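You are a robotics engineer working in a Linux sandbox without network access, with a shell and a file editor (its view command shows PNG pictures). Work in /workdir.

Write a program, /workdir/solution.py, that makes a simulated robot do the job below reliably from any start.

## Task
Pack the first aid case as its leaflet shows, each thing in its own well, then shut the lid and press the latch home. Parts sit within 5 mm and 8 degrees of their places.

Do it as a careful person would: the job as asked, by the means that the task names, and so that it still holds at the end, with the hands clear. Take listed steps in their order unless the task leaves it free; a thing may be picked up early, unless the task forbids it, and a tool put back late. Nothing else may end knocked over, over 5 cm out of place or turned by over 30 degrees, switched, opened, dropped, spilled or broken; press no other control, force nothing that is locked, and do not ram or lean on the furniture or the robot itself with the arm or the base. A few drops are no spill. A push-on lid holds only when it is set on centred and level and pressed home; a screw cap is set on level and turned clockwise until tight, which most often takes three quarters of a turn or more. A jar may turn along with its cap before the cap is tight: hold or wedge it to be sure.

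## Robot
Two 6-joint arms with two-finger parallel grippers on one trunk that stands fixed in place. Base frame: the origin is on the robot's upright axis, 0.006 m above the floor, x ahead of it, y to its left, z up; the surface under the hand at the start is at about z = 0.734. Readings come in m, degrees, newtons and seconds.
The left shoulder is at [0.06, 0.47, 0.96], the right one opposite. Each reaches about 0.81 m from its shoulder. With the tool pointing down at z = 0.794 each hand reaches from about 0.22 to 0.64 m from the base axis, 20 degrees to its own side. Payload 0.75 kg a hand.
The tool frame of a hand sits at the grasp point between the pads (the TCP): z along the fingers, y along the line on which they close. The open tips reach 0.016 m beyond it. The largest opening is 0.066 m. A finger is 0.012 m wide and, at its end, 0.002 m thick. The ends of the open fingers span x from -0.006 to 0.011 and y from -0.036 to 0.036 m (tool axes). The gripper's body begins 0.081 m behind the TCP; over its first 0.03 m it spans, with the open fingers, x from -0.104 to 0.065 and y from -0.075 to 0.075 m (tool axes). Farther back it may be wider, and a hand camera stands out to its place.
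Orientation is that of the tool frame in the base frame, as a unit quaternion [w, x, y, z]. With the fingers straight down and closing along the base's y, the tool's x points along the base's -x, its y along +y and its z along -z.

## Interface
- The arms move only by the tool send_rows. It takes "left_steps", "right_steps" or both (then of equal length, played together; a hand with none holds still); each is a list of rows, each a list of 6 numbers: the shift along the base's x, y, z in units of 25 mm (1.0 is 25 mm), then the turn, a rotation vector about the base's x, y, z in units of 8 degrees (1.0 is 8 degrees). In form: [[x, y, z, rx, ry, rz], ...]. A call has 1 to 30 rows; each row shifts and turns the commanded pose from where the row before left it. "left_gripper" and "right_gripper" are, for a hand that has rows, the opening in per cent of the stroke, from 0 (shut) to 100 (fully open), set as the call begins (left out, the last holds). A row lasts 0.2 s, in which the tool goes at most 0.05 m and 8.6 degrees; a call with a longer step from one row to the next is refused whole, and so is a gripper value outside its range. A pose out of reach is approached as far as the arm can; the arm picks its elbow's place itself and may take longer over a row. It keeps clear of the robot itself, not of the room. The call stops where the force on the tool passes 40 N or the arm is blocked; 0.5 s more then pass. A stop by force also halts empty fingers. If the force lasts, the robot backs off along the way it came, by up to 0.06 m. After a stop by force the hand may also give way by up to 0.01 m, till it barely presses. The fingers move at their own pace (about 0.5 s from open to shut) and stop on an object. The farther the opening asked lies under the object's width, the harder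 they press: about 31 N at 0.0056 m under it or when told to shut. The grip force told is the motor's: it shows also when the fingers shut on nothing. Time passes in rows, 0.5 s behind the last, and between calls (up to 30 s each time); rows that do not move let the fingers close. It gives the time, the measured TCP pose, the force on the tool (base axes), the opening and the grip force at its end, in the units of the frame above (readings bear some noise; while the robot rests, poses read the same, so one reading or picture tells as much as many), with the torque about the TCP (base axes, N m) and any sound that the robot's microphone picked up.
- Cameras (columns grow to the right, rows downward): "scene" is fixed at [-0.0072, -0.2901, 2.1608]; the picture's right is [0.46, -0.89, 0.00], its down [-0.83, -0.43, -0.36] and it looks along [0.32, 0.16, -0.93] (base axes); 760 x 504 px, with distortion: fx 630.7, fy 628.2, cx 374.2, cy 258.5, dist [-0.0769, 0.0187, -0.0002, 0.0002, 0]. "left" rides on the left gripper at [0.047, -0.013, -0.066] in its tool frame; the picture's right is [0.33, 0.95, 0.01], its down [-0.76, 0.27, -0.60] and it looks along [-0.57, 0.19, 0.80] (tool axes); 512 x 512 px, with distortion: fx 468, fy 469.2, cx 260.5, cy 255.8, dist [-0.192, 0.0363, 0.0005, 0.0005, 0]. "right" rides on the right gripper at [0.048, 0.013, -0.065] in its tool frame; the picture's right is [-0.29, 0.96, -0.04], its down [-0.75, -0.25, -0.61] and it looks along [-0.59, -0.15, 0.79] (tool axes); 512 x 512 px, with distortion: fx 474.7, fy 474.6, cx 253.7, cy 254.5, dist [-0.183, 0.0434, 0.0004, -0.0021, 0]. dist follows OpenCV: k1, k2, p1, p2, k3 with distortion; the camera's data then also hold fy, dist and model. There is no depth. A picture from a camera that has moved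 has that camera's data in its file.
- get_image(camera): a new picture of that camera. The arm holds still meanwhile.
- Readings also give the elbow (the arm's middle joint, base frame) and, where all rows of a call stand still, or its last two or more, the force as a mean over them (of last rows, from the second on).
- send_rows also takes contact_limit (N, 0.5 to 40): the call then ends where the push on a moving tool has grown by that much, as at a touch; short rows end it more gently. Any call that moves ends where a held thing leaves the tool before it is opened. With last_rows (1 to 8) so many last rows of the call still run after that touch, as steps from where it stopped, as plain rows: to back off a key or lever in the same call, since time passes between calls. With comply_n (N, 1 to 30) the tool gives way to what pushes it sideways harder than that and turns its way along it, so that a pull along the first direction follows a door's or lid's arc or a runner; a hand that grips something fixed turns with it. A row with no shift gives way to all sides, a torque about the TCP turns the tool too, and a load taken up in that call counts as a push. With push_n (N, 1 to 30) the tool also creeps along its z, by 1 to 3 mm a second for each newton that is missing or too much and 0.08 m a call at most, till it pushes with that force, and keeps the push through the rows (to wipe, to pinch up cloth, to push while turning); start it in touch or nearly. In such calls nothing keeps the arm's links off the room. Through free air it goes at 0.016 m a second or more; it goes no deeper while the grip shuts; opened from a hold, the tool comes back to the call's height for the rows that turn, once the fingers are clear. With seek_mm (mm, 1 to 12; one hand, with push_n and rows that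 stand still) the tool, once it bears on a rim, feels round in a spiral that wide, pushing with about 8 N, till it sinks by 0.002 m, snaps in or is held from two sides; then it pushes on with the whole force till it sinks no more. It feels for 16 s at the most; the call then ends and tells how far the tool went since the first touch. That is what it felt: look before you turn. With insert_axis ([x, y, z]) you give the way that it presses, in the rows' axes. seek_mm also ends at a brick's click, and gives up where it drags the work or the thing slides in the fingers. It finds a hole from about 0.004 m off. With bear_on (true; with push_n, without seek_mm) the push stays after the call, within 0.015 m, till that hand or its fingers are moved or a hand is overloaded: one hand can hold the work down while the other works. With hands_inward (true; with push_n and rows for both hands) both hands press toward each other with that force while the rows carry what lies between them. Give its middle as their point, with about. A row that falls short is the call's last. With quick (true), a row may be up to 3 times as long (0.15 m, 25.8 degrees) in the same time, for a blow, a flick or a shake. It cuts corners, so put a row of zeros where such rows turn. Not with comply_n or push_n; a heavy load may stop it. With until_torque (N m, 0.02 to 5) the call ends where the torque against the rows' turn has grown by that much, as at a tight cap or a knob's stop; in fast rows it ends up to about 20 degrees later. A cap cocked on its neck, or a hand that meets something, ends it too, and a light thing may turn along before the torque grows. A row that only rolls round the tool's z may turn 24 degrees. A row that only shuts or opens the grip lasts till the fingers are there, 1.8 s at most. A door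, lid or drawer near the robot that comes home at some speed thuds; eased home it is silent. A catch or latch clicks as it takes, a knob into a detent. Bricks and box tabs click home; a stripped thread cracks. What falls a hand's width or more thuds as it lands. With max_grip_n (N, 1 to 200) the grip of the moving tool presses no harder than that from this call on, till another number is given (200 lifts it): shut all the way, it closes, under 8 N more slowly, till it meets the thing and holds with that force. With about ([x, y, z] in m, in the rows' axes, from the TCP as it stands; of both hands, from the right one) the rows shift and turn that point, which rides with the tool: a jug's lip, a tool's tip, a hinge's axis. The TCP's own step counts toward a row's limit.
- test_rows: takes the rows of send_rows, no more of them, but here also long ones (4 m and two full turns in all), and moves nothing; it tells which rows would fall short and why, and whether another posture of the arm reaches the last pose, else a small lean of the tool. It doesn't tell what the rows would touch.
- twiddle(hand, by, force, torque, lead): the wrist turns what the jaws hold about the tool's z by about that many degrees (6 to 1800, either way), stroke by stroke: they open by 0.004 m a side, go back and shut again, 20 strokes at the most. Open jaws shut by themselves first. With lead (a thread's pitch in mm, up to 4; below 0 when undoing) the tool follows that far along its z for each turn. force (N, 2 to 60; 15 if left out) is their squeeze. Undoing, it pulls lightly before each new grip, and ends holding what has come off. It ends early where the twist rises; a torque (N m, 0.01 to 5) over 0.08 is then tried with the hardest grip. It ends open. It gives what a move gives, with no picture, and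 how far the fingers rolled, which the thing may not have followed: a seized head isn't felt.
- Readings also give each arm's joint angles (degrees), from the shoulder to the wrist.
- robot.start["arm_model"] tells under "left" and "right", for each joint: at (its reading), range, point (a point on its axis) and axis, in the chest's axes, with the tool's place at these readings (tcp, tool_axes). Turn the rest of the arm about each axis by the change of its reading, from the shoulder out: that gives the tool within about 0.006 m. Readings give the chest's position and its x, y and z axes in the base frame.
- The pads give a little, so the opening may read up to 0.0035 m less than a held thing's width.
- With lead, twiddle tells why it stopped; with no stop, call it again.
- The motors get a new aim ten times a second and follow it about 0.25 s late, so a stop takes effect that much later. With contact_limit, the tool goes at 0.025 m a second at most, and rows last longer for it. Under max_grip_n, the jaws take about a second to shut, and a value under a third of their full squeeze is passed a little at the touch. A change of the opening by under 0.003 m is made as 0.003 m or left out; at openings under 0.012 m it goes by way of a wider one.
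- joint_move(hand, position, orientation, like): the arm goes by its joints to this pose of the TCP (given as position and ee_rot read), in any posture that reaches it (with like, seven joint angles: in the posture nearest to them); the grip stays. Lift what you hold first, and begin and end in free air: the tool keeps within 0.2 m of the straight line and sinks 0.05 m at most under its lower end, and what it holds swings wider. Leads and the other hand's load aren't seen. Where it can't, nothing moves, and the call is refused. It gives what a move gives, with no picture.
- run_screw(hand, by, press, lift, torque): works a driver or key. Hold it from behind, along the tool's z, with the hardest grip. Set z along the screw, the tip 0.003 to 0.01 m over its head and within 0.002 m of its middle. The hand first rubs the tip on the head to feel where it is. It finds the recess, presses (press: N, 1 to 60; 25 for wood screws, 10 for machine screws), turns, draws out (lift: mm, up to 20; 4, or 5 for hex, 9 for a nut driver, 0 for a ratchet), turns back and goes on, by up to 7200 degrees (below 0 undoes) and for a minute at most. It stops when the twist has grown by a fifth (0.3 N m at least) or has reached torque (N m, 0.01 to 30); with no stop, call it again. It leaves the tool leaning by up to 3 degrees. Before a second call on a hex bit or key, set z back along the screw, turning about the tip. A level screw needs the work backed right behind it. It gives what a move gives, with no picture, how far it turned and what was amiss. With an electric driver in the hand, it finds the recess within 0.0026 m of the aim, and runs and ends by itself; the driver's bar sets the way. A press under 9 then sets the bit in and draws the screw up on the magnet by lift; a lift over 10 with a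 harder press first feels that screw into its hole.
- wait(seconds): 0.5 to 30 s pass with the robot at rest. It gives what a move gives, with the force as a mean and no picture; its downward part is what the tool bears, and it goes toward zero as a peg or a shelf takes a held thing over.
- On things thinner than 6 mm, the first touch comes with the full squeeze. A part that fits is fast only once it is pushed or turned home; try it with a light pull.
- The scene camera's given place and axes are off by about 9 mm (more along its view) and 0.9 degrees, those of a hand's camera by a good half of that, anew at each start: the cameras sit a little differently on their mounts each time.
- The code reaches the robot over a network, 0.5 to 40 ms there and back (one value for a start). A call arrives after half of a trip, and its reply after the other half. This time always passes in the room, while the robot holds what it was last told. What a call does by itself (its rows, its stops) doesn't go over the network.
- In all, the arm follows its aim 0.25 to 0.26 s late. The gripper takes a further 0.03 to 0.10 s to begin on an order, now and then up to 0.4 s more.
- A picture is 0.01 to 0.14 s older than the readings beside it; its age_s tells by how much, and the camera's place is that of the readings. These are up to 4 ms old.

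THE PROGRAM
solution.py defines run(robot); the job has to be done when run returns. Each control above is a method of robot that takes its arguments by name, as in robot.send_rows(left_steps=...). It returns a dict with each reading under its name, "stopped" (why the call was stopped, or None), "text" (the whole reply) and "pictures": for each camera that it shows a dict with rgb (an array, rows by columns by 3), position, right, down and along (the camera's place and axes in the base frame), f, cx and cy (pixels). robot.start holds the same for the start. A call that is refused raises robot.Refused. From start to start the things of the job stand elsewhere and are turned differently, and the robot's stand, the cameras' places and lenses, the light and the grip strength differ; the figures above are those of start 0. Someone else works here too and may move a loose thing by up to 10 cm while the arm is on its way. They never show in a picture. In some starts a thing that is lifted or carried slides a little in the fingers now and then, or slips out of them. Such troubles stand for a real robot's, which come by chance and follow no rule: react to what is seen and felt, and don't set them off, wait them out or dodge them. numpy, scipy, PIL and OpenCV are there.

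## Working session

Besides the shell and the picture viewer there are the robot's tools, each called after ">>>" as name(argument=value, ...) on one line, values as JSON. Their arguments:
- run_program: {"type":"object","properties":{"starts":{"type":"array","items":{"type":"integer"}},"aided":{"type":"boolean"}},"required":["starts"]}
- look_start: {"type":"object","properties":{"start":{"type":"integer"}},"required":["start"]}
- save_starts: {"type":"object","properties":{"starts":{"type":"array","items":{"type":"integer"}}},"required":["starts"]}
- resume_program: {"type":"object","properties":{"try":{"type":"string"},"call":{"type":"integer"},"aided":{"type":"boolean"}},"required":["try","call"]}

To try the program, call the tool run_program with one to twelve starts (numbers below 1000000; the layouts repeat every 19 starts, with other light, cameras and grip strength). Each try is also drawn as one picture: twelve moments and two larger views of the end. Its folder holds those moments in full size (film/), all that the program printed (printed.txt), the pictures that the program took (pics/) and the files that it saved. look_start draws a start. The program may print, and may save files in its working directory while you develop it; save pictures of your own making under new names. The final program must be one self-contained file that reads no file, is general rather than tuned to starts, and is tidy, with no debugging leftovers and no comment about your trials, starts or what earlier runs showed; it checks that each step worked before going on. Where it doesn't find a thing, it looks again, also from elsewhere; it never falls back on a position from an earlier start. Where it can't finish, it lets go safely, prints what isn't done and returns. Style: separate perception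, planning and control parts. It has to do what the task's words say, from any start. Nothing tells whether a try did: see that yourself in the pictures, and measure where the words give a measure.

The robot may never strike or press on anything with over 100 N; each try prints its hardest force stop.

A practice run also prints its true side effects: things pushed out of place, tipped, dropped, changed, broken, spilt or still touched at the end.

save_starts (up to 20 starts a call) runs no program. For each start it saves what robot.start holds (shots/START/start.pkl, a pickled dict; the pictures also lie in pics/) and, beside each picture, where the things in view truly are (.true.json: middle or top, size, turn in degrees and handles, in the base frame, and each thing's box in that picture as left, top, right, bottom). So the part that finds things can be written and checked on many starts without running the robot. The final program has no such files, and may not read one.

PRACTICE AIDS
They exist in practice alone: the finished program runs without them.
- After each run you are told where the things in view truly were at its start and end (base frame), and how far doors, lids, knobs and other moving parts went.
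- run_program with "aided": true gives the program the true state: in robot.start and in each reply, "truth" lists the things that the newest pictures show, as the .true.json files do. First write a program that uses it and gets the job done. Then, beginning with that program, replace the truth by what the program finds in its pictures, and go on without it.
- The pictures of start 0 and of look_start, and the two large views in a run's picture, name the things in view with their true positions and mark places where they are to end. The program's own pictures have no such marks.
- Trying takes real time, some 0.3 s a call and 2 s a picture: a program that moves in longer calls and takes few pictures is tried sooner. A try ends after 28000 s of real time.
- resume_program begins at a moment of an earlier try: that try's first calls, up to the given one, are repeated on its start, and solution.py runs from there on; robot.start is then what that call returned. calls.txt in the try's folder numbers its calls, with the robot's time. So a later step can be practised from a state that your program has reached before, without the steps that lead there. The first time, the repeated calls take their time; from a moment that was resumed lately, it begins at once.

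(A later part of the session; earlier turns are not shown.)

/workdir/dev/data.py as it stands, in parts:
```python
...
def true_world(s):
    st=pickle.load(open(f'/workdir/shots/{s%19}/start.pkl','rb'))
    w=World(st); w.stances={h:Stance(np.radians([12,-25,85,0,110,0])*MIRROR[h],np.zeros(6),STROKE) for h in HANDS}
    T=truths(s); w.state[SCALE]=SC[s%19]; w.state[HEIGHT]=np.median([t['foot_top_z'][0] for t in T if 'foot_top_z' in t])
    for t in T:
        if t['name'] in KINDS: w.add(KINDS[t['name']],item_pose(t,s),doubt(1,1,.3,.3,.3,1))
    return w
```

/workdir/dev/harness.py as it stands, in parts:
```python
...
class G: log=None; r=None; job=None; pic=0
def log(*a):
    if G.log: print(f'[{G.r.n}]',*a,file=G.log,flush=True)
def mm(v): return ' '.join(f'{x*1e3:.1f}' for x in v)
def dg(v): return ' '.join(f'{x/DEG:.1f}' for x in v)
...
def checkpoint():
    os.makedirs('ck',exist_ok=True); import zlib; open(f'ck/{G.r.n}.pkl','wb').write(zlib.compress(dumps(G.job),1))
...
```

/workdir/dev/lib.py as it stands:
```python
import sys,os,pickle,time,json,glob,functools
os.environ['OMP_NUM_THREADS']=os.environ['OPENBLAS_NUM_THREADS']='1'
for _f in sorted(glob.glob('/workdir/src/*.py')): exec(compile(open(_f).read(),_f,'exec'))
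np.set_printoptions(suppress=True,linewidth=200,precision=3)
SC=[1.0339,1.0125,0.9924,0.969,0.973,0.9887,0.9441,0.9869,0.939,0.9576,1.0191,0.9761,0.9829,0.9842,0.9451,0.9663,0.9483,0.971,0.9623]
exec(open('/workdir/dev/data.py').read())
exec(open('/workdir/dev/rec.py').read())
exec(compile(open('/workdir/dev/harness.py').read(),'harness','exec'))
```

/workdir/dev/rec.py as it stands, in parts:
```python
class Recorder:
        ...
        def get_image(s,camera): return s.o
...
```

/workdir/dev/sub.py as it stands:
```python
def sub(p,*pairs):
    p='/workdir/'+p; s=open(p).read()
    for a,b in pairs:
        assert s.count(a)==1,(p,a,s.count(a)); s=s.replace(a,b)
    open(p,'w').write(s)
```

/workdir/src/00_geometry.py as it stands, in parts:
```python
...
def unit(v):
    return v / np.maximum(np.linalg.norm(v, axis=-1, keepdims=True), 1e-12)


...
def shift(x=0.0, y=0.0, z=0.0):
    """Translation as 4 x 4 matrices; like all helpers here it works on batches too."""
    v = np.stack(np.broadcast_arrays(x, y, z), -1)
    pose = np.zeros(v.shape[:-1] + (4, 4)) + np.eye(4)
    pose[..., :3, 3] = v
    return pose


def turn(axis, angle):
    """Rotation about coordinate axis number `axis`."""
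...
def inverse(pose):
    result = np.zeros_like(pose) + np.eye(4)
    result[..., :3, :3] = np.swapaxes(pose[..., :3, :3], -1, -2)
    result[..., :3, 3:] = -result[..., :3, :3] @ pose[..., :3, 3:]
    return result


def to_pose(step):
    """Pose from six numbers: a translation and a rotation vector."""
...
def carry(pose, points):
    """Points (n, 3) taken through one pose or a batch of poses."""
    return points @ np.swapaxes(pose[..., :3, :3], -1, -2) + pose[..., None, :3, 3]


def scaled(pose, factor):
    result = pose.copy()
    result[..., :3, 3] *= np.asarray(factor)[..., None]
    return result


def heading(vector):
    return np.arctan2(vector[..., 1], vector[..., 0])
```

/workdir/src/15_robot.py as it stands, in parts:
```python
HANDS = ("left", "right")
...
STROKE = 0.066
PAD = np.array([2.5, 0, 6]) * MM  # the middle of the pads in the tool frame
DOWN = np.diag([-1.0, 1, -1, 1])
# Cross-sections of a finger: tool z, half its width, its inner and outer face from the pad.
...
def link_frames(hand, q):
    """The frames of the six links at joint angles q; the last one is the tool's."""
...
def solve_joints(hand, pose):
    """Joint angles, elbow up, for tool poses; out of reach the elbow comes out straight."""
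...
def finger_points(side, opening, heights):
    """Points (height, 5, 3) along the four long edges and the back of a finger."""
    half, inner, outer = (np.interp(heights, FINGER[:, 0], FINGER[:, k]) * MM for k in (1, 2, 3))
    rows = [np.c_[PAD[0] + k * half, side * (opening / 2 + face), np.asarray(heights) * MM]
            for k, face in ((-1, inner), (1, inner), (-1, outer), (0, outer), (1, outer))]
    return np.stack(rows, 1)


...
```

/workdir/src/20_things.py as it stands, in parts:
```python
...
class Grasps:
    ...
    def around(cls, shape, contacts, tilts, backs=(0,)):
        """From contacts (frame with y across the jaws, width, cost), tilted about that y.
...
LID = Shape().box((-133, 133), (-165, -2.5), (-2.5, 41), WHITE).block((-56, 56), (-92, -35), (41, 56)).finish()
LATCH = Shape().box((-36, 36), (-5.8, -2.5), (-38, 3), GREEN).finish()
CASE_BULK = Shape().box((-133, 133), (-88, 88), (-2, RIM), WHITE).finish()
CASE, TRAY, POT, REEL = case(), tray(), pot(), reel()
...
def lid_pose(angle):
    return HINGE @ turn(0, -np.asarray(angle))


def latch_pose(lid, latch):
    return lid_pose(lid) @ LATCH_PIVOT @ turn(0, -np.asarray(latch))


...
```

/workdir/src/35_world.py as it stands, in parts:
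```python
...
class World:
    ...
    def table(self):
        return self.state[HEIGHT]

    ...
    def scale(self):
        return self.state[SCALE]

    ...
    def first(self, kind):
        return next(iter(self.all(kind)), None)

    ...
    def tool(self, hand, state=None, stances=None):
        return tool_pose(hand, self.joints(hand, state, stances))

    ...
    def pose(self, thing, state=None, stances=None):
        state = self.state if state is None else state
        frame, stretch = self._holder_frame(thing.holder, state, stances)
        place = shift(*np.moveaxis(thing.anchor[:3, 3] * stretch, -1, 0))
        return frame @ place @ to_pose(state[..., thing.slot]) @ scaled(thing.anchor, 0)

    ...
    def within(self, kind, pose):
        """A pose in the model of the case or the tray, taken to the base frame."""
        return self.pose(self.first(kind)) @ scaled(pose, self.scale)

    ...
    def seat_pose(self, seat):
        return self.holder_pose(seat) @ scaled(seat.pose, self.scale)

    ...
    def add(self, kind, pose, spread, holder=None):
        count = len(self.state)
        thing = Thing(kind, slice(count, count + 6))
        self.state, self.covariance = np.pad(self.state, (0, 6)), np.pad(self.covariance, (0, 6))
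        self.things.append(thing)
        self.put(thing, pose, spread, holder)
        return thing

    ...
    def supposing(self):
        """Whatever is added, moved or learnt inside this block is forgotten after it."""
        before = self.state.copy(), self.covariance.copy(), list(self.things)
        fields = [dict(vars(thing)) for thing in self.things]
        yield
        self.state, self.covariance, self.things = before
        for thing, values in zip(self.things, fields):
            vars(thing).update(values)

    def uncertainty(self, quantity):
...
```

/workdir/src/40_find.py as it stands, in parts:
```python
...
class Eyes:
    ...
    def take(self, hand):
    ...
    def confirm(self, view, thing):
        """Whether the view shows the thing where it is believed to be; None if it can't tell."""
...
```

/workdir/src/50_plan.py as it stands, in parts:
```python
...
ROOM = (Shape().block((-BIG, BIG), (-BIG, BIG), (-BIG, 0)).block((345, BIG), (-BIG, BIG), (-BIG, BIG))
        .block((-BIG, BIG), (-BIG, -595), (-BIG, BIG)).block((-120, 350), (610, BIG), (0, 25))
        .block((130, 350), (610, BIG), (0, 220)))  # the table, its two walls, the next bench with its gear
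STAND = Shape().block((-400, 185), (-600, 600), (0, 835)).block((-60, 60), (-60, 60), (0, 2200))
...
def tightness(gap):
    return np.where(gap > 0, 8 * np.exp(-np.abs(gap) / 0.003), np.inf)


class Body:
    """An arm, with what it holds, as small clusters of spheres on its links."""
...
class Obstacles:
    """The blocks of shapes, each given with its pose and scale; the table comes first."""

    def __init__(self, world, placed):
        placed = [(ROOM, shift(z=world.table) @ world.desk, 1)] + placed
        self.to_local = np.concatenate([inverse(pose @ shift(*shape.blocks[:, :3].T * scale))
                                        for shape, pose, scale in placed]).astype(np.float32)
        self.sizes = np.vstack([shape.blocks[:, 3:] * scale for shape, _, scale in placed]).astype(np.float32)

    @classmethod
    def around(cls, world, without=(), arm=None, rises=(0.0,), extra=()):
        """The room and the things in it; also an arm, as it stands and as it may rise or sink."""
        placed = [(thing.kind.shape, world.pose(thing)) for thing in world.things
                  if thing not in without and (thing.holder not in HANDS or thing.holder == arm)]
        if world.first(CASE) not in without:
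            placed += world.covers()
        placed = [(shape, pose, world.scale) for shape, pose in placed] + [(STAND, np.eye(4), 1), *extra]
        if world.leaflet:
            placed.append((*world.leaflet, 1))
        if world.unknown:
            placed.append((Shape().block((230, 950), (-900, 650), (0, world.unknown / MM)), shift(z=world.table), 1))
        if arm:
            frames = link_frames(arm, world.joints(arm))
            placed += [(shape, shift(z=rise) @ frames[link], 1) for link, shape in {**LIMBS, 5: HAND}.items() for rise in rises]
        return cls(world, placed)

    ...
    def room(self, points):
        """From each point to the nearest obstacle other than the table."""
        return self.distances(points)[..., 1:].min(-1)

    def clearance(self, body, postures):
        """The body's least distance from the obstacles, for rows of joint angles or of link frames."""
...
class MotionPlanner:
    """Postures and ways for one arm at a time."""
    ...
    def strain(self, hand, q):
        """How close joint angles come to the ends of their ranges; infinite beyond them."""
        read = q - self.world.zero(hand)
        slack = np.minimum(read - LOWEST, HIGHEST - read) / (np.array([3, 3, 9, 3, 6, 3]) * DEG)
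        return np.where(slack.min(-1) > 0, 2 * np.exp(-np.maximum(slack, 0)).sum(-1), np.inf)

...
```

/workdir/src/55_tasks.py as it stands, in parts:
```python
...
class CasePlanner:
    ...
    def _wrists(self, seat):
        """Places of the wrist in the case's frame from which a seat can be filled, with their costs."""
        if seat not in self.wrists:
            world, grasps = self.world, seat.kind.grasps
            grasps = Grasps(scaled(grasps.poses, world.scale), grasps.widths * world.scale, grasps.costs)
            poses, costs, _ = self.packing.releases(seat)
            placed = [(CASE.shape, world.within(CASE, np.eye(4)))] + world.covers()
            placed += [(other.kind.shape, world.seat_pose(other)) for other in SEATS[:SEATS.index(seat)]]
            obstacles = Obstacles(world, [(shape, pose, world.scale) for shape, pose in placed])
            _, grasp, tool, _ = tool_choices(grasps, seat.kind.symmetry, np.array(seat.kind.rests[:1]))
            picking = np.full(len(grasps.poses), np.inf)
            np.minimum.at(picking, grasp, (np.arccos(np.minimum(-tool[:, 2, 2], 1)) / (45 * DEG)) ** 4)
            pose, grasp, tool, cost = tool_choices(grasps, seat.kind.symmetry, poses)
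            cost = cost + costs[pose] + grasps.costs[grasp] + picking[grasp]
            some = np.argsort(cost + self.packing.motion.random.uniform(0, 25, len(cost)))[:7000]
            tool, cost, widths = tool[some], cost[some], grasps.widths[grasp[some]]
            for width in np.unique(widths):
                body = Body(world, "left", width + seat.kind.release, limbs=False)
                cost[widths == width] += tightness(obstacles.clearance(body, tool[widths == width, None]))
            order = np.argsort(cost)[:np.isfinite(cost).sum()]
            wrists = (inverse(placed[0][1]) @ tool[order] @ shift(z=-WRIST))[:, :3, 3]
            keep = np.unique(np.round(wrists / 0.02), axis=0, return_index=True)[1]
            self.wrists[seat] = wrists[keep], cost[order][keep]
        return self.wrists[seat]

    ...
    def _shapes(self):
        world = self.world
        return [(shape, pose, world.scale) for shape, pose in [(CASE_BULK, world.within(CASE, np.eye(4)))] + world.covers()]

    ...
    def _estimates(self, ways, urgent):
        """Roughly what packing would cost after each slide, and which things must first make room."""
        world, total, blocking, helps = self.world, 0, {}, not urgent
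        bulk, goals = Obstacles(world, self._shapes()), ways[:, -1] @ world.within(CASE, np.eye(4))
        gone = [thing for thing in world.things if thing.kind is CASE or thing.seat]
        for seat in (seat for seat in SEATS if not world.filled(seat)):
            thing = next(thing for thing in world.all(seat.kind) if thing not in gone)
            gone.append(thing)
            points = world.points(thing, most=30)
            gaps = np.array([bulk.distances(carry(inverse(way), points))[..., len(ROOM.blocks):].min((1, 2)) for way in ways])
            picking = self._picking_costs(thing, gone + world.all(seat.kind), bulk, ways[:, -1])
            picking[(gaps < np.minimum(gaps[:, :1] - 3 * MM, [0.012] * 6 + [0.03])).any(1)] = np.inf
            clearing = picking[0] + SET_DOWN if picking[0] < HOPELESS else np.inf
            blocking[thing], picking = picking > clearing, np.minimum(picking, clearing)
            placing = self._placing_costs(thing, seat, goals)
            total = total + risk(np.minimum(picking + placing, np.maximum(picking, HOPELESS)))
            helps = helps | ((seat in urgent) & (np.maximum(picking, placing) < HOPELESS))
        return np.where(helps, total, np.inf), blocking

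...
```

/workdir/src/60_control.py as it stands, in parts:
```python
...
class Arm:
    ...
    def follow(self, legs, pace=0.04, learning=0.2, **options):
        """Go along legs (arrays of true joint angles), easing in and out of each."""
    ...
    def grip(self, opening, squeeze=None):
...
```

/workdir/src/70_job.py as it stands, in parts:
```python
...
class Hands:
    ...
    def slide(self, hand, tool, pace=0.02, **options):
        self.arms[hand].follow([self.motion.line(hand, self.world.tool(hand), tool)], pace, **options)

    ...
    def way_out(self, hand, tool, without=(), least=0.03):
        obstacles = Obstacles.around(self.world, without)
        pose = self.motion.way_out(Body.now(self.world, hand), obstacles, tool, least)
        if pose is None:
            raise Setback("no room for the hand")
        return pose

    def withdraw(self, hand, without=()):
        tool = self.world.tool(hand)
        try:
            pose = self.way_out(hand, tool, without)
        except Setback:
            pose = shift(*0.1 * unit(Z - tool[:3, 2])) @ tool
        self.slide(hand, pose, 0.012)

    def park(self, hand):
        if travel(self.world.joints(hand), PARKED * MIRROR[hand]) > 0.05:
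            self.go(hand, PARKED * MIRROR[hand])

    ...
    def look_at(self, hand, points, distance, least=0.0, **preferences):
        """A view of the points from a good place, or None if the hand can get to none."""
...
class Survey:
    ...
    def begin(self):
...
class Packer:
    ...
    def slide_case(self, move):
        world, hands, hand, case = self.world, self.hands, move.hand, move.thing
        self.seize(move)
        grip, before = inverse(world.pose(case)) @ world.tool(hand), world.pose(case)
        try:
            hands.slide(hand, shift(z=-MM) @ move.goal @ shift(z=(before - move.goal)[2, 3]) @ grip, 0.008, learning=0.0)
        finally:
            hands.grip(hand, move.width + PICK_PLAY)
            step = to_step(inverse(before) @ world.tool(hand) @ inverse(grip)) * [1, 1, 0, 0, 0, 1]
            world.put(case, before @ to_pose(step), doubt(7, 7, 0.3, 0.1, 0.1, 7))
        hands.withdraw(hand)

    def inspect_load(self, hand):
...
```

```bash
cd /workdir
cat > src/57_closing.py <<'E'
TIP = np.array([PAD[0], 0, 0.016])  # between the fingertips, in the tool frame


class ClosingPlanner:
    """Finds how the hands can lower the lid and press the latch."""

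    def __init__(self, world, motion):
        self.world, self.motion = world, motion

    def _reach(self, hand, tools):
        """Joint angles along rows of tool poses, and the strain so far; infinite from where a row breaks off."""
        q = solve_joints(hand, tools)
        jump = np.abs(np.diff(q, axis=1, prepend=q[:, :1])).max(-1) > 25 * DEG
        return q, np.maximum.accumulate(np.where(jump, np.inf, self.motion.strain(hand, q)), 1)

    def _lid_holds(self, count=30000):
        """Tool poses in the lid's frame with the open jaws astride its rim, and their costs."""
        world, random = self.world, self.motion.random
        x, y, bearing, dip, cant = random.uniform([-125, -155, -180, -28, -20], [125, -85, 180, 28, 20], (count, 5)).T
        holds = (scaled(shift(x * MM, y * MM, LID.middle[2]), world.scale) @ turn(2, bearing * DEG) @ turn(0, (90 + dip) * DEG)
                 @ turn(2, cant * DEG + random.choice([0, np.pi], count)) @ shift(*-TIP))
        tips = carry(holds, np.array([TIP + STROKE / 2 * Y, TIP - STROKE / 2 * Y])) / world.scale
        overlap = (LID.half - np.abs(tips - LID.middle))[..., :2].min((1, 2))
        holds = holds[(overlap > 15 * MM) & (overlap < 21 * MM)]
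        lid = shift(z=world.table + 0.5)
        parts = [(LID, lid, world.scale), (LATCH, lid @ scaled(inverse(HINGE) @ latch_pose(0, world.latch), world.scale), world.scale)]
        gap = Obstacles(world, parts).clearance(Body(world, "left", STROKE, limbs=False), lid @ holds[:, None])
        return holds[gap > 4 * MM], (tightness(gap) + 30 * (0.15 + holds[:, 1, 3]))[gap > 4 * MM]

    def lowering(self):
        """The hand, the tool's poses along the lid's arc and their cost; None if no hand can do it."""
        world, best = self.world, None
        holds, costs = self._lid_holds()
        angles = np.r_[np.arange(world.lid, 25 * DEG, -6 * DEG), np.arange(22, 5, -2) * DEG]
        tools = world.within(CASE, lid_pose(angles)) @ holds[:, None]
        drop = np.r_[np.inf, np.where(angles < 55 * DEG, 0.3 * angles / DEG, np.inf)]
        for hand in HANDS:
            body, (q, strain) = Body(world, hand, STROKE), self._reach(hand, tools)
            count = (strain < 1.5).sum(1)
            estimates = costs + drop[count] + 3 * strain[np.arange(len(q)), count - 1]
            for k in np.argsort(estimates)[:150]:
                if estimates[k] >= (best[2] if best else np.inf):
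                    break
                with world.supposing():
                    world.lid = 180 * DEG
                    gaps = Obstacles.around(world).clearance(body, q[k, :count[k]])
                    clear = np.logical_and.accumulate(gaps > 3 * MM + 0.02 * angles[:count[k]].clip(0, 0.6) - 0.003).sum()
                    cost = estimates[k] - drop[count[k]] + drop[clear]
                    world.lid = angles[clear - 1]
                    if cost >= (best[2] if best else np.inf) or self.motion.way_out(body, Obstacles.around(world), tools[k, clear - 1]) is None:
                        continue
                if self.motion.way_out(body, Obstacles.around(world), tools[k, 0]) is not None:
                    best = hand, tools[k, :clear], cost
        return best


E
python3 - <<'E'
exec(open('dev/sub.py').read())
sub('src/35_world.py',("before = self.state.copy(), self.covariance.copy(), list(self.things)","before = self.state.copy(), self.covariance.copy(), list(self.things), self.lid, self.latch"),
("""        yield
        self.state, self.covariance, self.things = before
        for thing, values in zip(self.things, fields):
            vars(thing).update(values)""","""        try:
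            yield
        finally:
            self.state, self.covariance, self.things, self.lid, self.latch = before
            for thing, values in zip(self.things, fields):
                vars(thing).update(values)"""))
E
cat > dev/t_close.py <<'E'
exec(open('/workdir/dev/lib.py').read())
def packed_world(s):
    w=true_world(s); w.unknown=0; w.desk=shift(.58,-.12); c=w.first(CASE); w.things=[c]
    for seat in SEATS: t=w.add(seat.kind,w.seat_pose(seat),ON_TABLE,w.first(seat.holder)); t.seat=seat
    return w
if __name__=='__main__':
  for s in range(19):
    w=packed_world(s); C=ClosingPlanner(w,MotionPlanner(w)); t0=time.time(); r=C.lowering(); p=w.pose(w.first(CASE))
    txt=f'{s} case {p[0,3]:.2f} {p[1,3]:.2f} {heading(p[:3,0])/DEG:.0f} '
    if r: h,T,c=r; g=inverse(w.within(CASE,lid_pose(w.lid)))@T[0]; txt+=f'{h} n{len(T)} c{c:.1f} at {mm(g[:3,3])} z {g[:3,2].round(2)} q {dg(solve_joints(h,T[-1]))}'
    print(txt,f'{time.time()-t0:.1f}s')
E
python3 dev/t_close.py
```

```text
0 case 0.42 -0.03 177 right n14 c13.8 at 78.2 -154.0 20.5 z [-0.93  0.37 -0.03] q 79.6 53.3 59.0 -74.4 94.5 -128.4 0.5s
1 case 0.46 -0.06 -80 left n21 c4.9 at -111.5 -148.3 21.8 z [ 0.97  0.18 -0.15] q -42.4 31.5 118.6 -143.5 53.9 57.7 0.3s
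2 case 0.40 -0.27 -95 right n22 c6.9 at 120.4 -138.1 22.4 z [-0.94 -0.24 -0.23] q -19.0 28.8 123.7 58.3 94.0 -48.4 0.5s
3 case 0.49 -0.02 161 right n16 c10.3 at 119.6 -132.4 19.5 z [-0.96 -0.26 -0.08] q 76.6 60.8 61.6 -96.7 82.5 -117.3 0.5s
4 case 0.54 0.03 31 right n22 c5.0 at -115.7 -128.5 23.2 z [ 0.96 -0.09 -0.27] q 55.5 33.9 109.4 -134.0 46.6 57.4 0.3s
5 case 0.52 -0.05 -49 left n21 c4.1 at -121.5 -142.5 20.3 z [ 0.59  0.81 -0.07] q -72.7 48.0 78.8 86.7 71.3 -45.2 0.2s
6 case 0.47 -0.24 -88 right n19 c8.3 at 120.5 -123.8 16.9 z [-0.95 -0.3   0.04] q -10.9 52.0 92.0 69.6 112.4 -24.4 0.4s
7 case 0.50 0.06 165 left n22 c4.5 at 119.8 -137.3 22.3 z [-0.94 -0.24 -0.23] q -67.2 31.5 117.4 103.2 70.1 -41.3 0.4s
8 case 0.52 0.00 -30 left n24 c4.3 at -108.0 -139.5 24.1 z [ 0.53  0.76 -0.37] q -71.6 57.2 54.1 63.2 85.1 -28.4 0.3s
9 case 0.38 -0.04 -84 left n22 c4.4 at -114.7 -134.4 21.5 z [ 0.99  0.   -0.16] q -39.1 30.1 127.1 -128.4 65.8 73.6 0.5s
10 case 0.57 -0.01 -4 left n21 c5.0 at -129.8 -127.5 22.2 z [ 0.94 -0.31 -0.15] q -65.1 46.2 90.0 126.4 55.0 118.8 0.2s
11 case 0.47 0.07 -96 right n20 c5.8 at 124.1 -128.3 17.5 z [-0.95 -0.3   0.04] q 29.9 51.7 90.6 109.3 83.4 -24.5 0.4s
12 case 0.47 -0.17 -89 right n20 c6.3 at 124.9 -129.2 17.6 z [-0.95 -0.3   0.04] q -2.0 50.1 96.8 76.9 105.9 -27.6 0.4s
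13 case 0.52 0.03 -178 right n22 c4.5 at 119.6 -136.9 22.2 z [-0.94 -0.24 -0.23] q 72.5 48.7 79.4 -104.9 55.7 -122.7 0.4s
14 case 0.55 -0.04 172 right n22 c4.3 at 115.4 -131.2 21.5 z [-0.94 -0.24 -0.23] q 67.6 50.0 78.3 -101.3 59.6 -123.6 0.3s
15 case 0.56 -0.02 -80 left n19 c8.1 at -120.0 -136.6 17.2 z [ 1.   -0.02  0.09] q -25.0 48.4 96.1 -122.4 75.1 43.4 0.2s
16 case 0.52 -0.04 4 left n22 c6.6 at -113.1 -125.1 22.7 z [ 0.96 -0.09 -0.27] q -74.4 61.8 52.8 84.4 66.3 152.9 0.4s
17 case 0.59 -0.11 79 right n22 c4.5 at -116.1 -136.3 21.8 z [ 0.99  0.   -0.16] q 5.1 54.4 72.1 92.9 70.6 145.9 0.4s
18 case 0.47 -0.05 -89 left n18 c6.4 at -119.5 -136.0 17.1 z [ 1.   -0.02  0.09] q -29.9 46.2 103.2 -119.8 79.4 44.6 0.3s
```

```bash
cd /workdir && cat > dev/tr.py <<'E'
def tr(tag,h):
    o=G.r.get_image(camera='scene'); T={t['name']:t for t in o['truth']}; a=G.job.hands.arms[h].reply; c=T.get('first aid case',{})
    print(tag,[T.get(k,{}).get('now') for k in ('case lid','green latch','green case handle')],c.get('centre'),c.get('yaw'),c.get('tilt'),np.round(a[h+'_force']),[l for l in a['text'].split('\n') if 'ound' in l or 'heard' in l])
E
cat > solution.py <<'E'
exec(open('/workdir/dev/lib.py').read()); exec(open('/workdir/dev/tr.py').read())
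def run(robot):
    job=begin(robot,('023_start1',534)); w=job.world; H=job.hands
    try:
        for h in HANDS: H.park(h)
        C=ClosingPlanner(w,H.motion); h,T,c=C.lowering(); print(h,len(T),c)
        H.grip(h,STROKE); H.go(h,solve_joints(h,H.way_out(h,T[0]))); H.eyes.take(h); H.slide(h,T[0],.01,learning=.7); tr('in '+mm((w.tool(h)-T[0])[:3,3]),h); H.eyes.take(h)
        for k in range(1,len(T),3):
            H.arms[h].follow([solve_joints(h,T[k:k+3])],.012,0); tr(f'{k+2} miss {mm((w.tool(h)-T[k:k+3][-1])[:3,3])}',h)
        H.eyes.take(h); w.lid=10*DEG; H.withdraw(h); w.lid=0; tr('out',h); print(list(H.arms[h].reply)); H.eyes.take(h)
    except Exception as e: print(repr(e)[:100]); log(traceback.format_exc())
    checkpoint(); print(G.r.n,round(time.process_time()))
E
```

```text
(no output)
```

>>> resume_program(try="023_start1", call=534, aided=true)

```text
start 1: the program ran to its end; ended at 1194 s after 23 calls; force stops 0; side effects: fa lid is still touched; picture: runs/025_start1/film.png
truly, at the start (base frame, m): first aid case middle [0.46, -0.057, 0.784], turned -80.0 degrees; white dressing carton middle [0.505, -0.453, 0.754], turned 130.0 degrees; purple lozenge carton middle [0.364, 0.341, 0.761], turned -84.0 degrees; yellow plaster carton middle [0.547, 0.125, 0.775], turned 77.0 degrees; small saline bottle middle [0.421, 0.17, 0.795], turned 67.0 degrees; small antiseptic bottle middle [0.28, 0.094, 0.795], turned 39.0 degrees; red balm pot middle [0.525, -0.284, 0.758], turned 18.0 degrees; long crepe bandage middle [0.46, 0.305, 0.75]; long crepe bandage middle [0.26, 0.269, 0.75]; long crepe bandage middle [0.589, 0.304, 0.75]; lift out tray middle [0.401, -0.305, 0.75], turned -85.0 degrees; short crepe bandage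 middle [0.357, 0.263, 0.748]; plaster tape reel middle [0.565, -0.363, 0.749], turned -148.0 degrees; plaster tape reel middle [0.634, -0.154, 0.749], turned -99.0 degrees; case lid middle [0.601, -0.032, 0.907], turned to 110.0 degrees (shut 0.0, open 110.0); green latch middle [0.615, -0.029, 1.007], turned to 70.0 degrees (shut 0.0, open 80.0)
truly, at the end (base frame, m): first aid case middle [0.33, -0.04, 0.792], turned -93.0 degrees; white dressing carton middle [0.336, 0.052, 0.767], turned -93.0 degrees; yellow plaster carton middle [0.327, -0.098, 0.788], turned 88.0 degrees; small saline bottle middle [0.362, -0.145, 0.812], turned 120.0 degrees; small antiseptic bottle middle [0.283, -0.143, 0.803], turned 64.0 degrees; long crepe bandage middle [0.378, -0.06, 0.803]; long crepe bandage middle [0.325, -0.054, 0.797]; long crepe bandage middle [0.274, -0.055, 0.792]; lift out tray middle [0.327, 0.031, 0.822], turned -92.0 degrees; short crepe bandage middle [0.326, -0.011, 0.825]; plaster tape reel middle [0.366, 0.048, 0.83], turned 168.0 degrees; plaster tape reel middle [0.29, 0.051, 0.821], turned -64.0 degrees; green latch middle [0.252, -0.037, 0.953], turned to 70.0 degrees (shut 0.0, open 80.0); case lid middle [0.348, -0.041, 0.921], turned to 36.3 degrees (shut 0.0, open 110.0); green case handle middle [0.378, -0.044, 0.922], turned to -0.0 degrees (shut 0.0, open 90.0)
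truly, parts that move: case lid turns from 0 (shut) to 110 (open) degrees: 110 at the start, 11 to 110 on the way, 36.3 at the end; green latch turns from 0 (shut) to 80 (open) degrees: 70 at the start, 70 to 70 on the way, 70 at the end; green case handle turns from 0 (shut) to 90 (open) degrees: 0.1 at the start, 0 to 0.1 on the way, -0 at the end
right 19 6.925761788069359
in -0.9 -0.2 -0.6 [110.0, 70.0, 0.1] [0.404, -0.041, 0.784] -102.0 0 [21. 12.  2.] []
3 miss -0.0 -0.6 -0.2 [93.6, 70.0, 0.1] [0.404, -0.041, 0.784] -102.0 0 [15.  9.  2.] []
6 miss 0.0 0.2 -0.5 [75.5, 70.0, 0.1] [0.404, -0.041, 0.784] -102.0 0 [10. 10. -0.] []
9 miss -0.1 0.4 -0.0 [50.1, 70.0, 0.0] [0.404, -0.041, 0.784] -102.0 0 [1. 0. 4.] []
12 miss 0.1 -0.3 0.1 [32.4, 70.0, 0.0] [0.404, -0.041, 0.784] -102.0 0 [2. 2. 5.] []
15 miss -0.1 0.3 1.1 [17.0, 70.0, -0.0] [0.404, -0.041, 0.784] -102.0 0 [-0. -5.  4.] []
18 miss -0.1 0.2 0.4 [11.0, 70.0, -0.0] [0.404, -0.041, 0.784] -102.0 0 [-1. -5.  6.] []
out [36.3, 70.0, -0.0] [0.33, -0.04, 0.792] -93.0 6 [  6.  12. -11.] []
['stopped', 'text', 'clock', 'left_position', 'left_ee_rot', 'left_force', 'left_ft_torque', 'left_width', 'left_gripper_force', 'left_joint angles', 'left_elbow', 'right_position', 'right_ee_rot', 'right_force', 'right_ft_torque', 'right_width', 'right_gripper_force', 'right_joint angles', 'right_elbow', "right joints allow a turn about the tool's z of", 'chest position', 'chest axes', 'truth', 'pictures']
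557 2
```

```bash
cd /workdir && tail -8 runs/025_start1/log.txt | cut -c1-200; ls runs/025_start1/pics | tr '\n' ' '; python3 - <<'E'
import cv2,glob,numpy as np
f=sorted(glob.glob('/workdir/runs/025_start1/pics/*right.png'))[-4:]+sorted(glob.glob('/workdir/runs/025_start1/pics/*scene.png'))[-2:]
ims=[cv2.imread(x) for x in f]; ims=[cv2.resize(i if i.shape[1]==512 else i[130:430,220:520],(430,430)) for i in ims]
cv2.imwrite('/workdir/tmp/show.png',np.vstack([np.hstack(ims[:3]),np.hstack(ims[3:])]))
E
```

```text
[544]  move r <module> by -48.9 11.5 -0.7 miss 0.0 0.2 -0.5 | 0.1 0.2 0.1 F [10. 10. -0.] w 0.066  
[546]  move r <module> by -46.3 10.0 -15.8 miss -0.1 0.4 -0.0 | 0.2 0.3 -0.2 F [1. 0. 4.] w 0.066  
[548]  move r <module> by -39.0 8.2 -30.2 miss 0.1 -0.3 0.1 | -0.2 0.6 0.2 F [2. 2. 5.] w 0.066  
[550]  move r <module> by -25.8 5.9 -36.2 miss -0.1 0.3 1.1 | -0.1 0.4 0.3 F [-0. -5.  4.] w 0.066  
[552]  move r <module> by -6.8 1.2 -16.4 miss -0.1 0.2 0.4 | 0.0 0.4 0.1 F [-1. -5.  6.] w 0.066  
[554] PIC r
[555]  move r withdraw by -66.6 -18.8 72.2 miss 1.8 -1.6 -3.4 | -0.8 0.3 -0.0 F [  6.  12. -11.] w 0.066  
[557] PIC r
599_right.json 599_right.png 603_right.json 603_right.png 605_scene.json 605_scene.png 606_right.json 606_right.png 608_scene.json 608_scene.png 610_scene.json 610_scene.png 612_scene.json 612_scene.png 614_scene.json 614_scene.png 616_scene.json 616_scene.png 618_scene.json 618_scene.png 619_right.json 619_right.png 621_scene.json 621_scene.png 622_right.json 622_right.png 
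```

View /workdir/tmp/show.png

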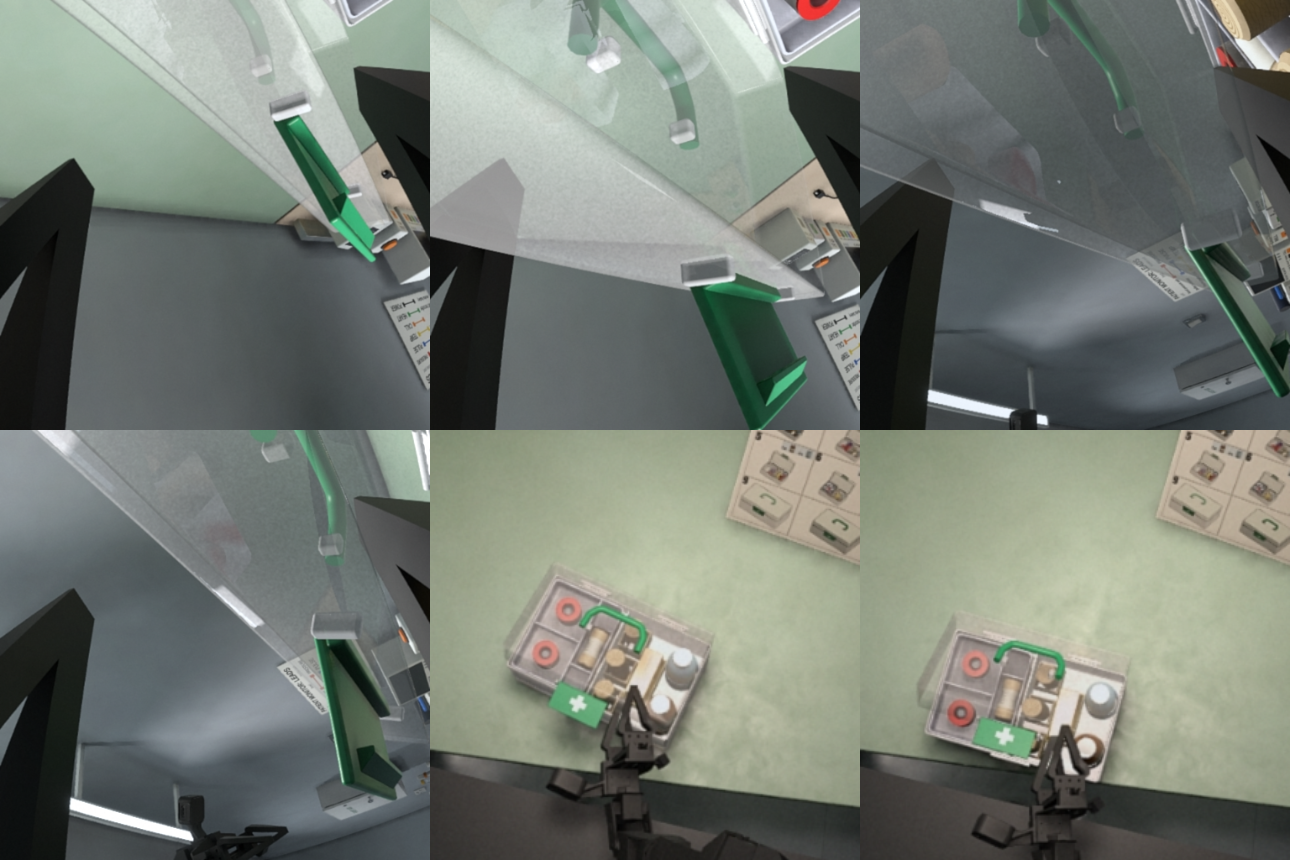

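```bash
cd /workdir && python3 - <<'E'
exec(open('dev/sub.py').read())
sub('src/50_plan.py',
('''    """The blocks of shapes, each given with its pose and scale; the table comes first."""

    def __init__(self, world, placed):
        placed = [(ROOM, shift(z=world.table) @ world.desk, 1)] + placed
''','''    """The blocks of shapes, each given with its pose and scale."""

    def __init__(self, placed):
'''),
("""            placed += world.covers()
        placed = [(shape, pose, world.scale) for shape, pose in placed] + [(STAND, np.eye(4), 1), *extra]
""","""            placed += [cover for cover in world.covers() if cover[0] not in without]
        placed = [(ROOM, shift(z=world.table) @ world.desk, 1), (STAND, np.eye(4), 1), *extra,
                  *((shape, pose, world.scale) for shape, pose in placed)]
"""),
("return cls(world, placed)","return cls(placed)"),
("nearest obstacle other than the table.","nearest obstacle other than the table, which comes first."))
sub('src/55_tasks.py',("Obstacles(world, [(shape","Obstacles([(shape"),("Obstacles(world, self._shapes())","Obstacles(self._shapes())"),
("points))[..., len(ROOM.blocks):].min","points)).min"))
sub('src/15_robot.py',("DOWN = np.diag","TIP = np.array([2.5, 0, 16]) * MM  # between the fingertips\nDOWN = np.diag"))
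E
cat > src/57_closing.py <<'E'
@dataclass
class Stroke:
    """Tool poses for one hand, from open space to the end of its work."""
    hand: str
    tools: np.ndarray
    cost: float


class ClosingPlanner:
    """Finds how the hands can lower the lid and press the latch."""

    def __init__(self, world, motion):
        self.world, self.motion = world, motion

    def _reach(self, hand, tools):
        """Joint angles along rows of tool poses, and the worst strain up to each of them."""
        q = solve_joints(hand, tools)
        jump = np.abs(np.diff(q, axis=1, prepend=q[:, :1])).max(-1) > 25 * DEG
        return q, np.maximum.accumulate(np.where(jump, np.inf, self.motion.strain(hand, q)), 1)

    def _lid_holds(self, count=3000):
        """Tool poses in the lid's frame with the open jaws astride its rim."""
        world, random = self.world, self.motion.random
        x, y, bearing, dip, cant = random.uniform([-150, -175, -80, -28, -20], [150, -100, 80, 28, 20], (count, 5)).T
        inward = heading(LID.middle[:2] / MM - np.c_[x, y])
        holds = (scaled(shift(x * MM, y * MM, LID.middle[2]), world.scale) @ turn(2, inward + (90 + bearing) * DEG)
                 @ turn(0, (90 + dip) * DEG) @ turn(2, cant * DEG + random.choice([0, np.pi], count)) @ shift(*-TIP))
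        for _ in range(5):
            tips = carry(holds, TIP + np.outer([-0.5, 0.5], STROKE * Y)) / world.scale
            lack = 16 * MM - (LID.half - np.abs(tips - LID.middle))[..., :2].min((1, 2))
            holds = holds @ shift(z=lack)
        return holds[(np.abs(lack) < MM) & (holds[:, 1, 3] < -0.085)]

    def lowering(self):
        """The stroke that takes the lid along its arc and slips out as low as it can; None if there is none."""
        world, best = self.world, Stroke(None, None, np.inf)
        angles = np.r_[np.arange(world.lid, 25 * DEG, -6 * DEG), np.arange(22, 5, -2) * DEG]
        lids, holds = world.within(CASE, lid_pose(angles)), self._lid_holds()
        covers = Obstacles([(*cover, world.scale) for cover in world.covers()])
        whole, rest = Obstacles.around(world), Obstacles.around(world, [LID, LATCH])
        gap = covers.clearance(Body(world, "left", STROKE, limbs=False), lids[0] @ holds[:, None])
        costs = tightness(gap - 3 * MM) + 30 * (0.15 + holds[:, 1, 3])
        tools, costs = lids @ holds[costs < 4, None], costs[costs < 4]
        fall = np.r_[np.inf, np.where(angles < 55 * DEG, 0.3 * angles / DEG, np.inf)]
        for hand in HANDS:
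            body, (q, strain) = Body(world, hand, STROKE), self._reach(hand, tools)
            counts = (strain + self.motion.strain(hand, solve_joints(hand, tools @ shift(z=-0.04))) < 2).cumprod(1).sum(1)
            efforts = costs + 3 * strain[np.arange(len(q)), counts - 1]
            for k in np.argsort(efforts + fall[counts])[:200]:
                if efforts[k] + fall[counts[k]] >= best.cost:
                    break
                swung = (lids[0] @ inverse(lids))[:, None] @ link_frames(hand, q[k])
                clear = (rest.clearance(body, q[k]) > np.minimum(0.02 * angles, 0.01)) & (covers.clearance(body, swung) > 3 * MM)
                count = min(clear.cumprod().sum(), counts[k])
                if efforts[k] + fall[count] >= best.cost:
                    continue
                with world.supposing():
                    world.lid = angles[count - 1]
                    ends = [self.motion.way_out(body, obstacles, tools[k, index], 0.04)
                            for obstacles, index in ((whole, 0), (Obstacles.around(world), count - 1))]
                if all(end is not None for end in ends):
                    best = Stroke(hand, np.array([ends[0], *tools[k, :count], ends[1]]), efforts[k] + fall[count])
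        return best if best.hand else None

    def _touching(self, hand, points, push, touched, least):
        """The stroke of a shut hand's tip through points of the case, at the last of which it is to push."""
        world, body = self.world, Body(self.world, hand, 0.0)
        turns = to_pose(np.pad(Rotation.random(6000, self.motion.random).as_rotvec(), ((0, 0), (3, 0))))
        turns = turns[(turns[:, :3, 2] @ push > least) & (turns[:, 2, 2] < 0.1)]
        tips = carry(turns, np.vstack([finger_points(side, 0.0, [16])[0] for side in (-1, 1)]))
        foremost = tips.mean(1) + push * np.ptp(tips @ push, axis=1)[:, None] / 2
        offsets = points * world.scale - foremost[:, None]
        tools = world.within(CASE, np.eye(4)) @ shift(*np.moveaxis(offsets, -1, 0)) @ turns[:, None]
        q, strain = self._reach(hand, tools)
        costs = 3 * strain[:, -1] + 6 * (1 - turns[:, :3, 2] @ unit(push - 0.5 * Z))
        order = np.argsort(costs)[:np.isfinite(costs).sum()]
        costs[order] += tightness(Obstacles.around(world, touched).clearance(body, q[order, -2]) - MM)
        for k in np.argsort(costs)[:min(np.isfinite(costs).sum(), 20)]:
            entry = self.motion.way_out(body, Obstacles.around(world), tools[k, 0])
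            if entry is not None:
                return Stroke(hand, np.array([entry, *tools[k, :-1]]), costs[k])
        return Stroke(hand, None, np.inf)

    def pressing(self, hand):
        """The stroke that folds the latch down and ends against it."""
        angles = np.linspace(self.world.latch + 25 * DEG, 0, 8)
        points = carry(latch_pose(0.0, angles), np.array([LATCH_FACE]))[:, 0]
        return self._touching(hand, np.vstack([points, points[-1] + 0.025 * Y]), Y, [LATCH], 0.35)

    def backing(self, hand):
        """The stroke that brings a fingertip against the back of the case, opposite the latch."""
        points = np.array([(0, y, 80) for y in (100, 87, 65)]) * MM
        return self._touching(hand, points, -Y, [], 0.2)


E
python3 - <<'E'
exec(open('dev/sub.py').read())
sub('src/20_things.py',("CASE_BULK = ","LATCH_FACE = np.array([0, -5.8, -27]) * MM  # where it is pressed\nCASE_BULK = "))
sub('dev/t_close.py',("""    if r: h,T,c=r; g=inverse(w.within(CASE,lid_pose(w.lid)))@T[0]; txt+=f'{h} n{len(T)} c{c:.1f} at {mm(g[:3,3])} z {g[:3,2].round(2)} q {dg(solve_joints(h,T[-1]))}'""",
"""    if r: txt+=f'{r.hand} end {6+2*(26-len(r.tools))} c{r.cost:.1f} '
    w.lid=0
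    for f in (C.pressing,C.backing): txt+='| '+' '.join(f'{h[0]} {(r:=f(h)).cost:.1f} '+(str((inverse(p)@r.tools[-1])[:3,2].round(1)) if r.cost<99 else '') for h in HANDS)"""))
E
python3 dev/t_close.py
```

```text
0 case 0.42 -0.03 177 right end 28 c13.2 | l 0.3 [ 0.   0.9 -0.4] r inf | l inf  r 1.5 [ 0.  -0.9 -0.4] 0.3s
1 case 0.46 -0.06 -80 left end 12 c4.9 | l 0.7 [ 0.3  0.8 -0.5] r 0.4 [ 0.1  0.9 -0.5]| l inf  r inf  0.3s
2 case 0.40 -0.27 -95 right end 14 c6.7 | l inf  r 1.0 [ 0.2  0.7 -0.7]| l inf  r 3.0 [-0.3 -0.5 -0.8] 0.3s
3 case 0.49 -0.02 161 right end 12 c9.2 | l 0.6 [-0.2  0.9 -0.5] r inf | l inf  r 1.7 [ 0.  -0.9 -0.4] 0.3s
4 case 0.54 0.03 31 right end 10 c5.1 | l inf  r 1.7 [ 0.6  0.7 -0.5]| l 1.7 [-0.  -0.9 -0.3] r inf  0.3s
5 case 0.52 -0.05 -49 left end 10 c4.7 | l 4.0 [ 0.7  0.4 -0.5] r 0.7 [ 0.2  0.9 -0.4]| l 7.8 [ 0.7 -0.4 -0.5] r inf  0.3s
6 case 0.47 -0.24 -88 right end 16 c7.8 | l inf  r 0.8 [ 0.2  0.9 -0.5]| l inf  r 12.2 [-0.7 -0.3 -0.6] 0.3s
7 case 0.50 0.06 165 left end 16 c7.2 | l 0.4 [-0.1  0.9 -0.5] r inf | l 13.0 [-0.7 -0.4 -0.6] r 1.7 [ 0.  -0.9 -0.4] 0.4s
8 case 0.52 0.00 -30 left end 12 c5.5 | l inf  r 0.5 [-0.1  0.9 -0.4]| l 2.6 [ 0.4 -0.7 -0.5] r inf  0.2s
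9 case 0.38 -0.04 -84 left end 10 c5.0 | l 1.0 [ 0.1  0.6 -0.8] r 1.0 [ 0.1  0.6 -0.8]| l 14.4 [ 0.8 -0.4 -0.5] r inf  0.5s
10 case 0.57 -0.01 -4 left end 8 c5.1 | l inf  r 0.4 [ 0.1  0.9 -0.4]| l 1.7 [ 0.2 -0.9 -0.5] r inf  0.3s
11 case 0.47 0.07 -96 left end 14 c6.9 | l 0.4 [ 0.   0.9 -0.5] r 0.7 [-0.3  0.8 -0.5]| l inf  r inf  0.3s
12 case 0.47 -0.17 -89 right end 16 c7.5 | l 2.3 [ 0.5  0.7 -0.4] r 0.5 [ 0.1  0.9 -0.5]| l inf  r inf  0.3s
13 case 0.52 0.03 -178 right end 16 c7.3 | l 0.4 [ 0.   0.9 -0.4] r inf | l inf  r 1.7 [-0.  -0.9 -0.4] 0.4s
14 case 0.55 -0.04 172 right end 16 c7.3 | l 0.8 [-0.2  0.9 -0.4] r inf | l inf  r 1.8 [ 0.  -0.9 -0.4] 0.3s
15 case 0.56 -0.02 -80 left end 14 c8.3 | l 0.8 [ 0.3  0.8 -0.5] r 0.4 [ 0.   0.9 -0.4]| l inf  r inf  0.3s
16 case 0.52 -0.04 4 right end 12 c6.0 | l inf  r 0.5 [-0.   0.9 -0.4]| l 1.8 [ 0.  -0.9 -0.5] r inf  0.5s
17 case 0.59 -0.11 79 right end 10 c5.2 | l inf  r inf | l 3.1 [-0.3 -0.9 -0.4] r 1.7 [ 0.  -0.9 -0.4] 0.3s
18 case 0.47 -0.05 -89 left end 14 c5.9 | l 0.5 [ 0.1  0.9 -0.5] r 0.4 [ 0.   0.9 -0.5]| l inf  r inf  0.2s
```

```bash
cd /workdir && cat > solution.py <<'E'
exec(open('/workdir/dev/lib.py').read()); exec(open('/workdir/dev/tr.py').read())
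def run(robot):
    job=begin(robot,('023_start1',534)); w=job.world; H=job.hands
    try:
        for h in HANDS: H.park(h)
        C=ClosingPlanner(w,H.motion); s=C.lowering(); h,T=s.hand,s.tools; print(h,len(T),s.cost)
        H.grip(h,STROKE); H.go(h,solve_joints(h,T[0])); H.slide(h,T[1],.01,learning=.7)
        H.arms[h].follow([solve_joints(h,T[2:-1])],.012,0); tr('low',h); H.slide(h,T[-1],.006); w.lid=0; tr('out',h)
        v=H.look_at(h,w.points(w.first(CASE)),.3); print(H.eyes.confirm(v,w.first(CASE))); H.park(h); checkpoint(); print('ck',G.r.n)
        s=min((C.pressing(h) for h in HANDS),key=lambda s:s.cost); h,T=s.hand,s.tools; print(h)
        H.grip(h,0); H.go(h,solve_joints(h,T[0])); H.eyes.take(h); H.slide(h,T[1],.01,learning=.7); tr('over',h)
        for k in range(2,len(T)): H.slide(h,T[k],.006,learning=0); tr(f'{k} miss {mm((w.tool(h)-T[k])[:3,3])}',h)
        H.eyes.take(h); push=w.within(CASE,np.eye(4))[:3,1]
        for d in (3,6,9,12,16): t=shift(*push*d*MM)@T[-1]; H.slide(h,t,.006,learning=0); tr(f'+{d} miss {mm((w.tool(h)-t)[:3,3])}',h)
        H.eyes.take(h); H.slide(h,T[-1]@shift(z=-.05)); tr('back',h); H.grip(h,STROKE); H.eyes.take(h)
    except Exception as e: print(repr(e)[:100]); log(traceback.format_exc())
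    checkpoint(); print(G.r.n,round(time.process_time()))
E
```

```text
(no output)
```

>>> resume_program(try="023_start1", call=534, aided=true)

```text
start 1: the program ran to its end; ended at 1216 s after 31 calls; force stops 1, the hardest at 40 N; side effects: fa lid is still touched; picture: runs/026_start1/film.png
truly, at the start (base frame, m): first aid case middle [0.46, -0.057, 0.784], turned -80.0 degrees; white dressing carton middle [0.505, -0.453, 0.754], turned 130.0 degrees; purple lozenge carton middle [0.364, 0.341, 0.761], turned -84.0 degrees; yellow plaster carton middle [0.547, 0.125, 0.775], turned 77.0 degrees; small saline bottle middle [0.421, 0.17, 0.795], turned 67.0 degrees; small antiseptic bottle middle [0.28, 0.094, 0.795], turned 39.0 degrees; red balm pot middle [0.525, -0.284, 0.758], turned 18.0 degrees; long crepe bandage middle [0.46, 0.305, 0.75]; long crepe bandage middle [0.26, 0.269, 0.75]; long crepe bandage middle [0.589, 0.304, 0.75]; lift out tray middle [0.401, -0.305, 0.75], turned -85.0 degrees; short crepe bandage middle [0.357, 0.263, 0.748]; plaster tape reel middle [0.565, -0.363, 0.749], turned -148.0 degrees; plaster tape reel middle [0.634, -0.154, 0.749], turned -99.0 degrees; case lid middle [0.601, -0.032, 0.907], turned to 110.0 degrees (shut 0.0, open 110.0); green latch middle [0.615, -0.029, 1.007], turned to 70.0 degrees (shut 0.0, open 80.0)
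truly, at the end (base frame, m): first aid case middle [0.369, -0.047, 0.784], turned -94.0 degrees; white dressing carton middle [0.374, 0.045, 0.759], turned -94.0 degrees; yellow plaster carton middle [0.363, -0.104, 0.78], turned 87.0 degrees; small saline bottle middle [0.399, -0.153, 0.8], turned 120.0 degrees; small antiseptic bottle middle [0.319, -0.148, 0.8], turned 62.0 degrees; long crepe bandage middle [0.419, -0.068, 0.79]; long crepe bandage middle [0.365, -0.061, 0.79]; long crepe bandage middle [0.314, -0.06, 0.79]; lift out tray middle [0.373, 0.024, 0.815], turned -94.0 degrees; short crepe bandage middle [0.369, -0.019, 0.818]; plaster tape reel middle [0.413, 0.041, 0.818], turned 166.0 degrees; green latch middle [0.267, -0.04, 0.844], turned to 67.8 degrees (shut 0.0, open 80.0); case lid middle [0.366, -0.047, 0.865], turned to -0.0 degrees (shut 0.0, open 110.0); green case handle middle [0.391, -0.05, 0.881], turned to -0.0 degrees (shut 0.0, open 90.0)
truly, parts that move: case lid turns from 0 (shut) to 110 (open) degrees: 110 at the start, -0 to 110 on the way, -0 at the end; green latch turns from 0 (shut) to 80 (open) degrees: 70 at the start, 67.8 to 70 on the way, 67.8 at the end; green case handle turns from 0 (shut) to 90 (open) degrees: 0.1 at the start, 0 to 0.1 on the way, -0 at the end
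right 23 7.716215316002145
low [7.0, 70.0, 0.0] [0.404, -0.041, 0.784] -102.0 0 [ 3. -1.  4.] []
out [8.8, 70.0, -0.0] [0.376, -0.058, 0.784] -89.0 0 [  6.   3. -11.] []
False
ck 546
right
over [-0.0, 67.9, -0.0] [0.369, -0.047, 0.784] -94.0 0 [ -2. -10.  17.] []
2 miss 6.8 6.9 30.8 [-0.0, 67.9, -0.0] [0.369, -0.047, 0.784] -94.0 0 [-1. -2. 25.] []
3 miss 8.5 8.4 37.6 [-0.0, 67.9, -0.0] [0.369, -0.047, 0.784] -94.0 0 [-1. -0. 26.] []
4 miss 9.0 9.6 43.7 [-0.0, 67.9, -0.0] [0.369, -0.047, 0.784] -94.0 0 [-1. -7. 30.] []
5 miss 9.6 11.2 49.4 [-0.0, 67.9, -0.0] [0.369, -0.047, 0.784] -94.0 0 [-2. -8. 35.] []
6 miss 11.3 13.0 54.0 [-0.0, 67.9, -0.0] [0.369, -0.047, 0.784] -94.0 0 [-2. -4. 39.] []
7 miss 12.6 13.3 57.5 [-0.0, 67.9, -0.0] [0.369, -0.047, 0.784] -94.0 0 [ -3. -11.  37.] []
Setback('stopped in row 14 (right hand): the force on the tool passed its limit at 40 N (the reading
565 3
```

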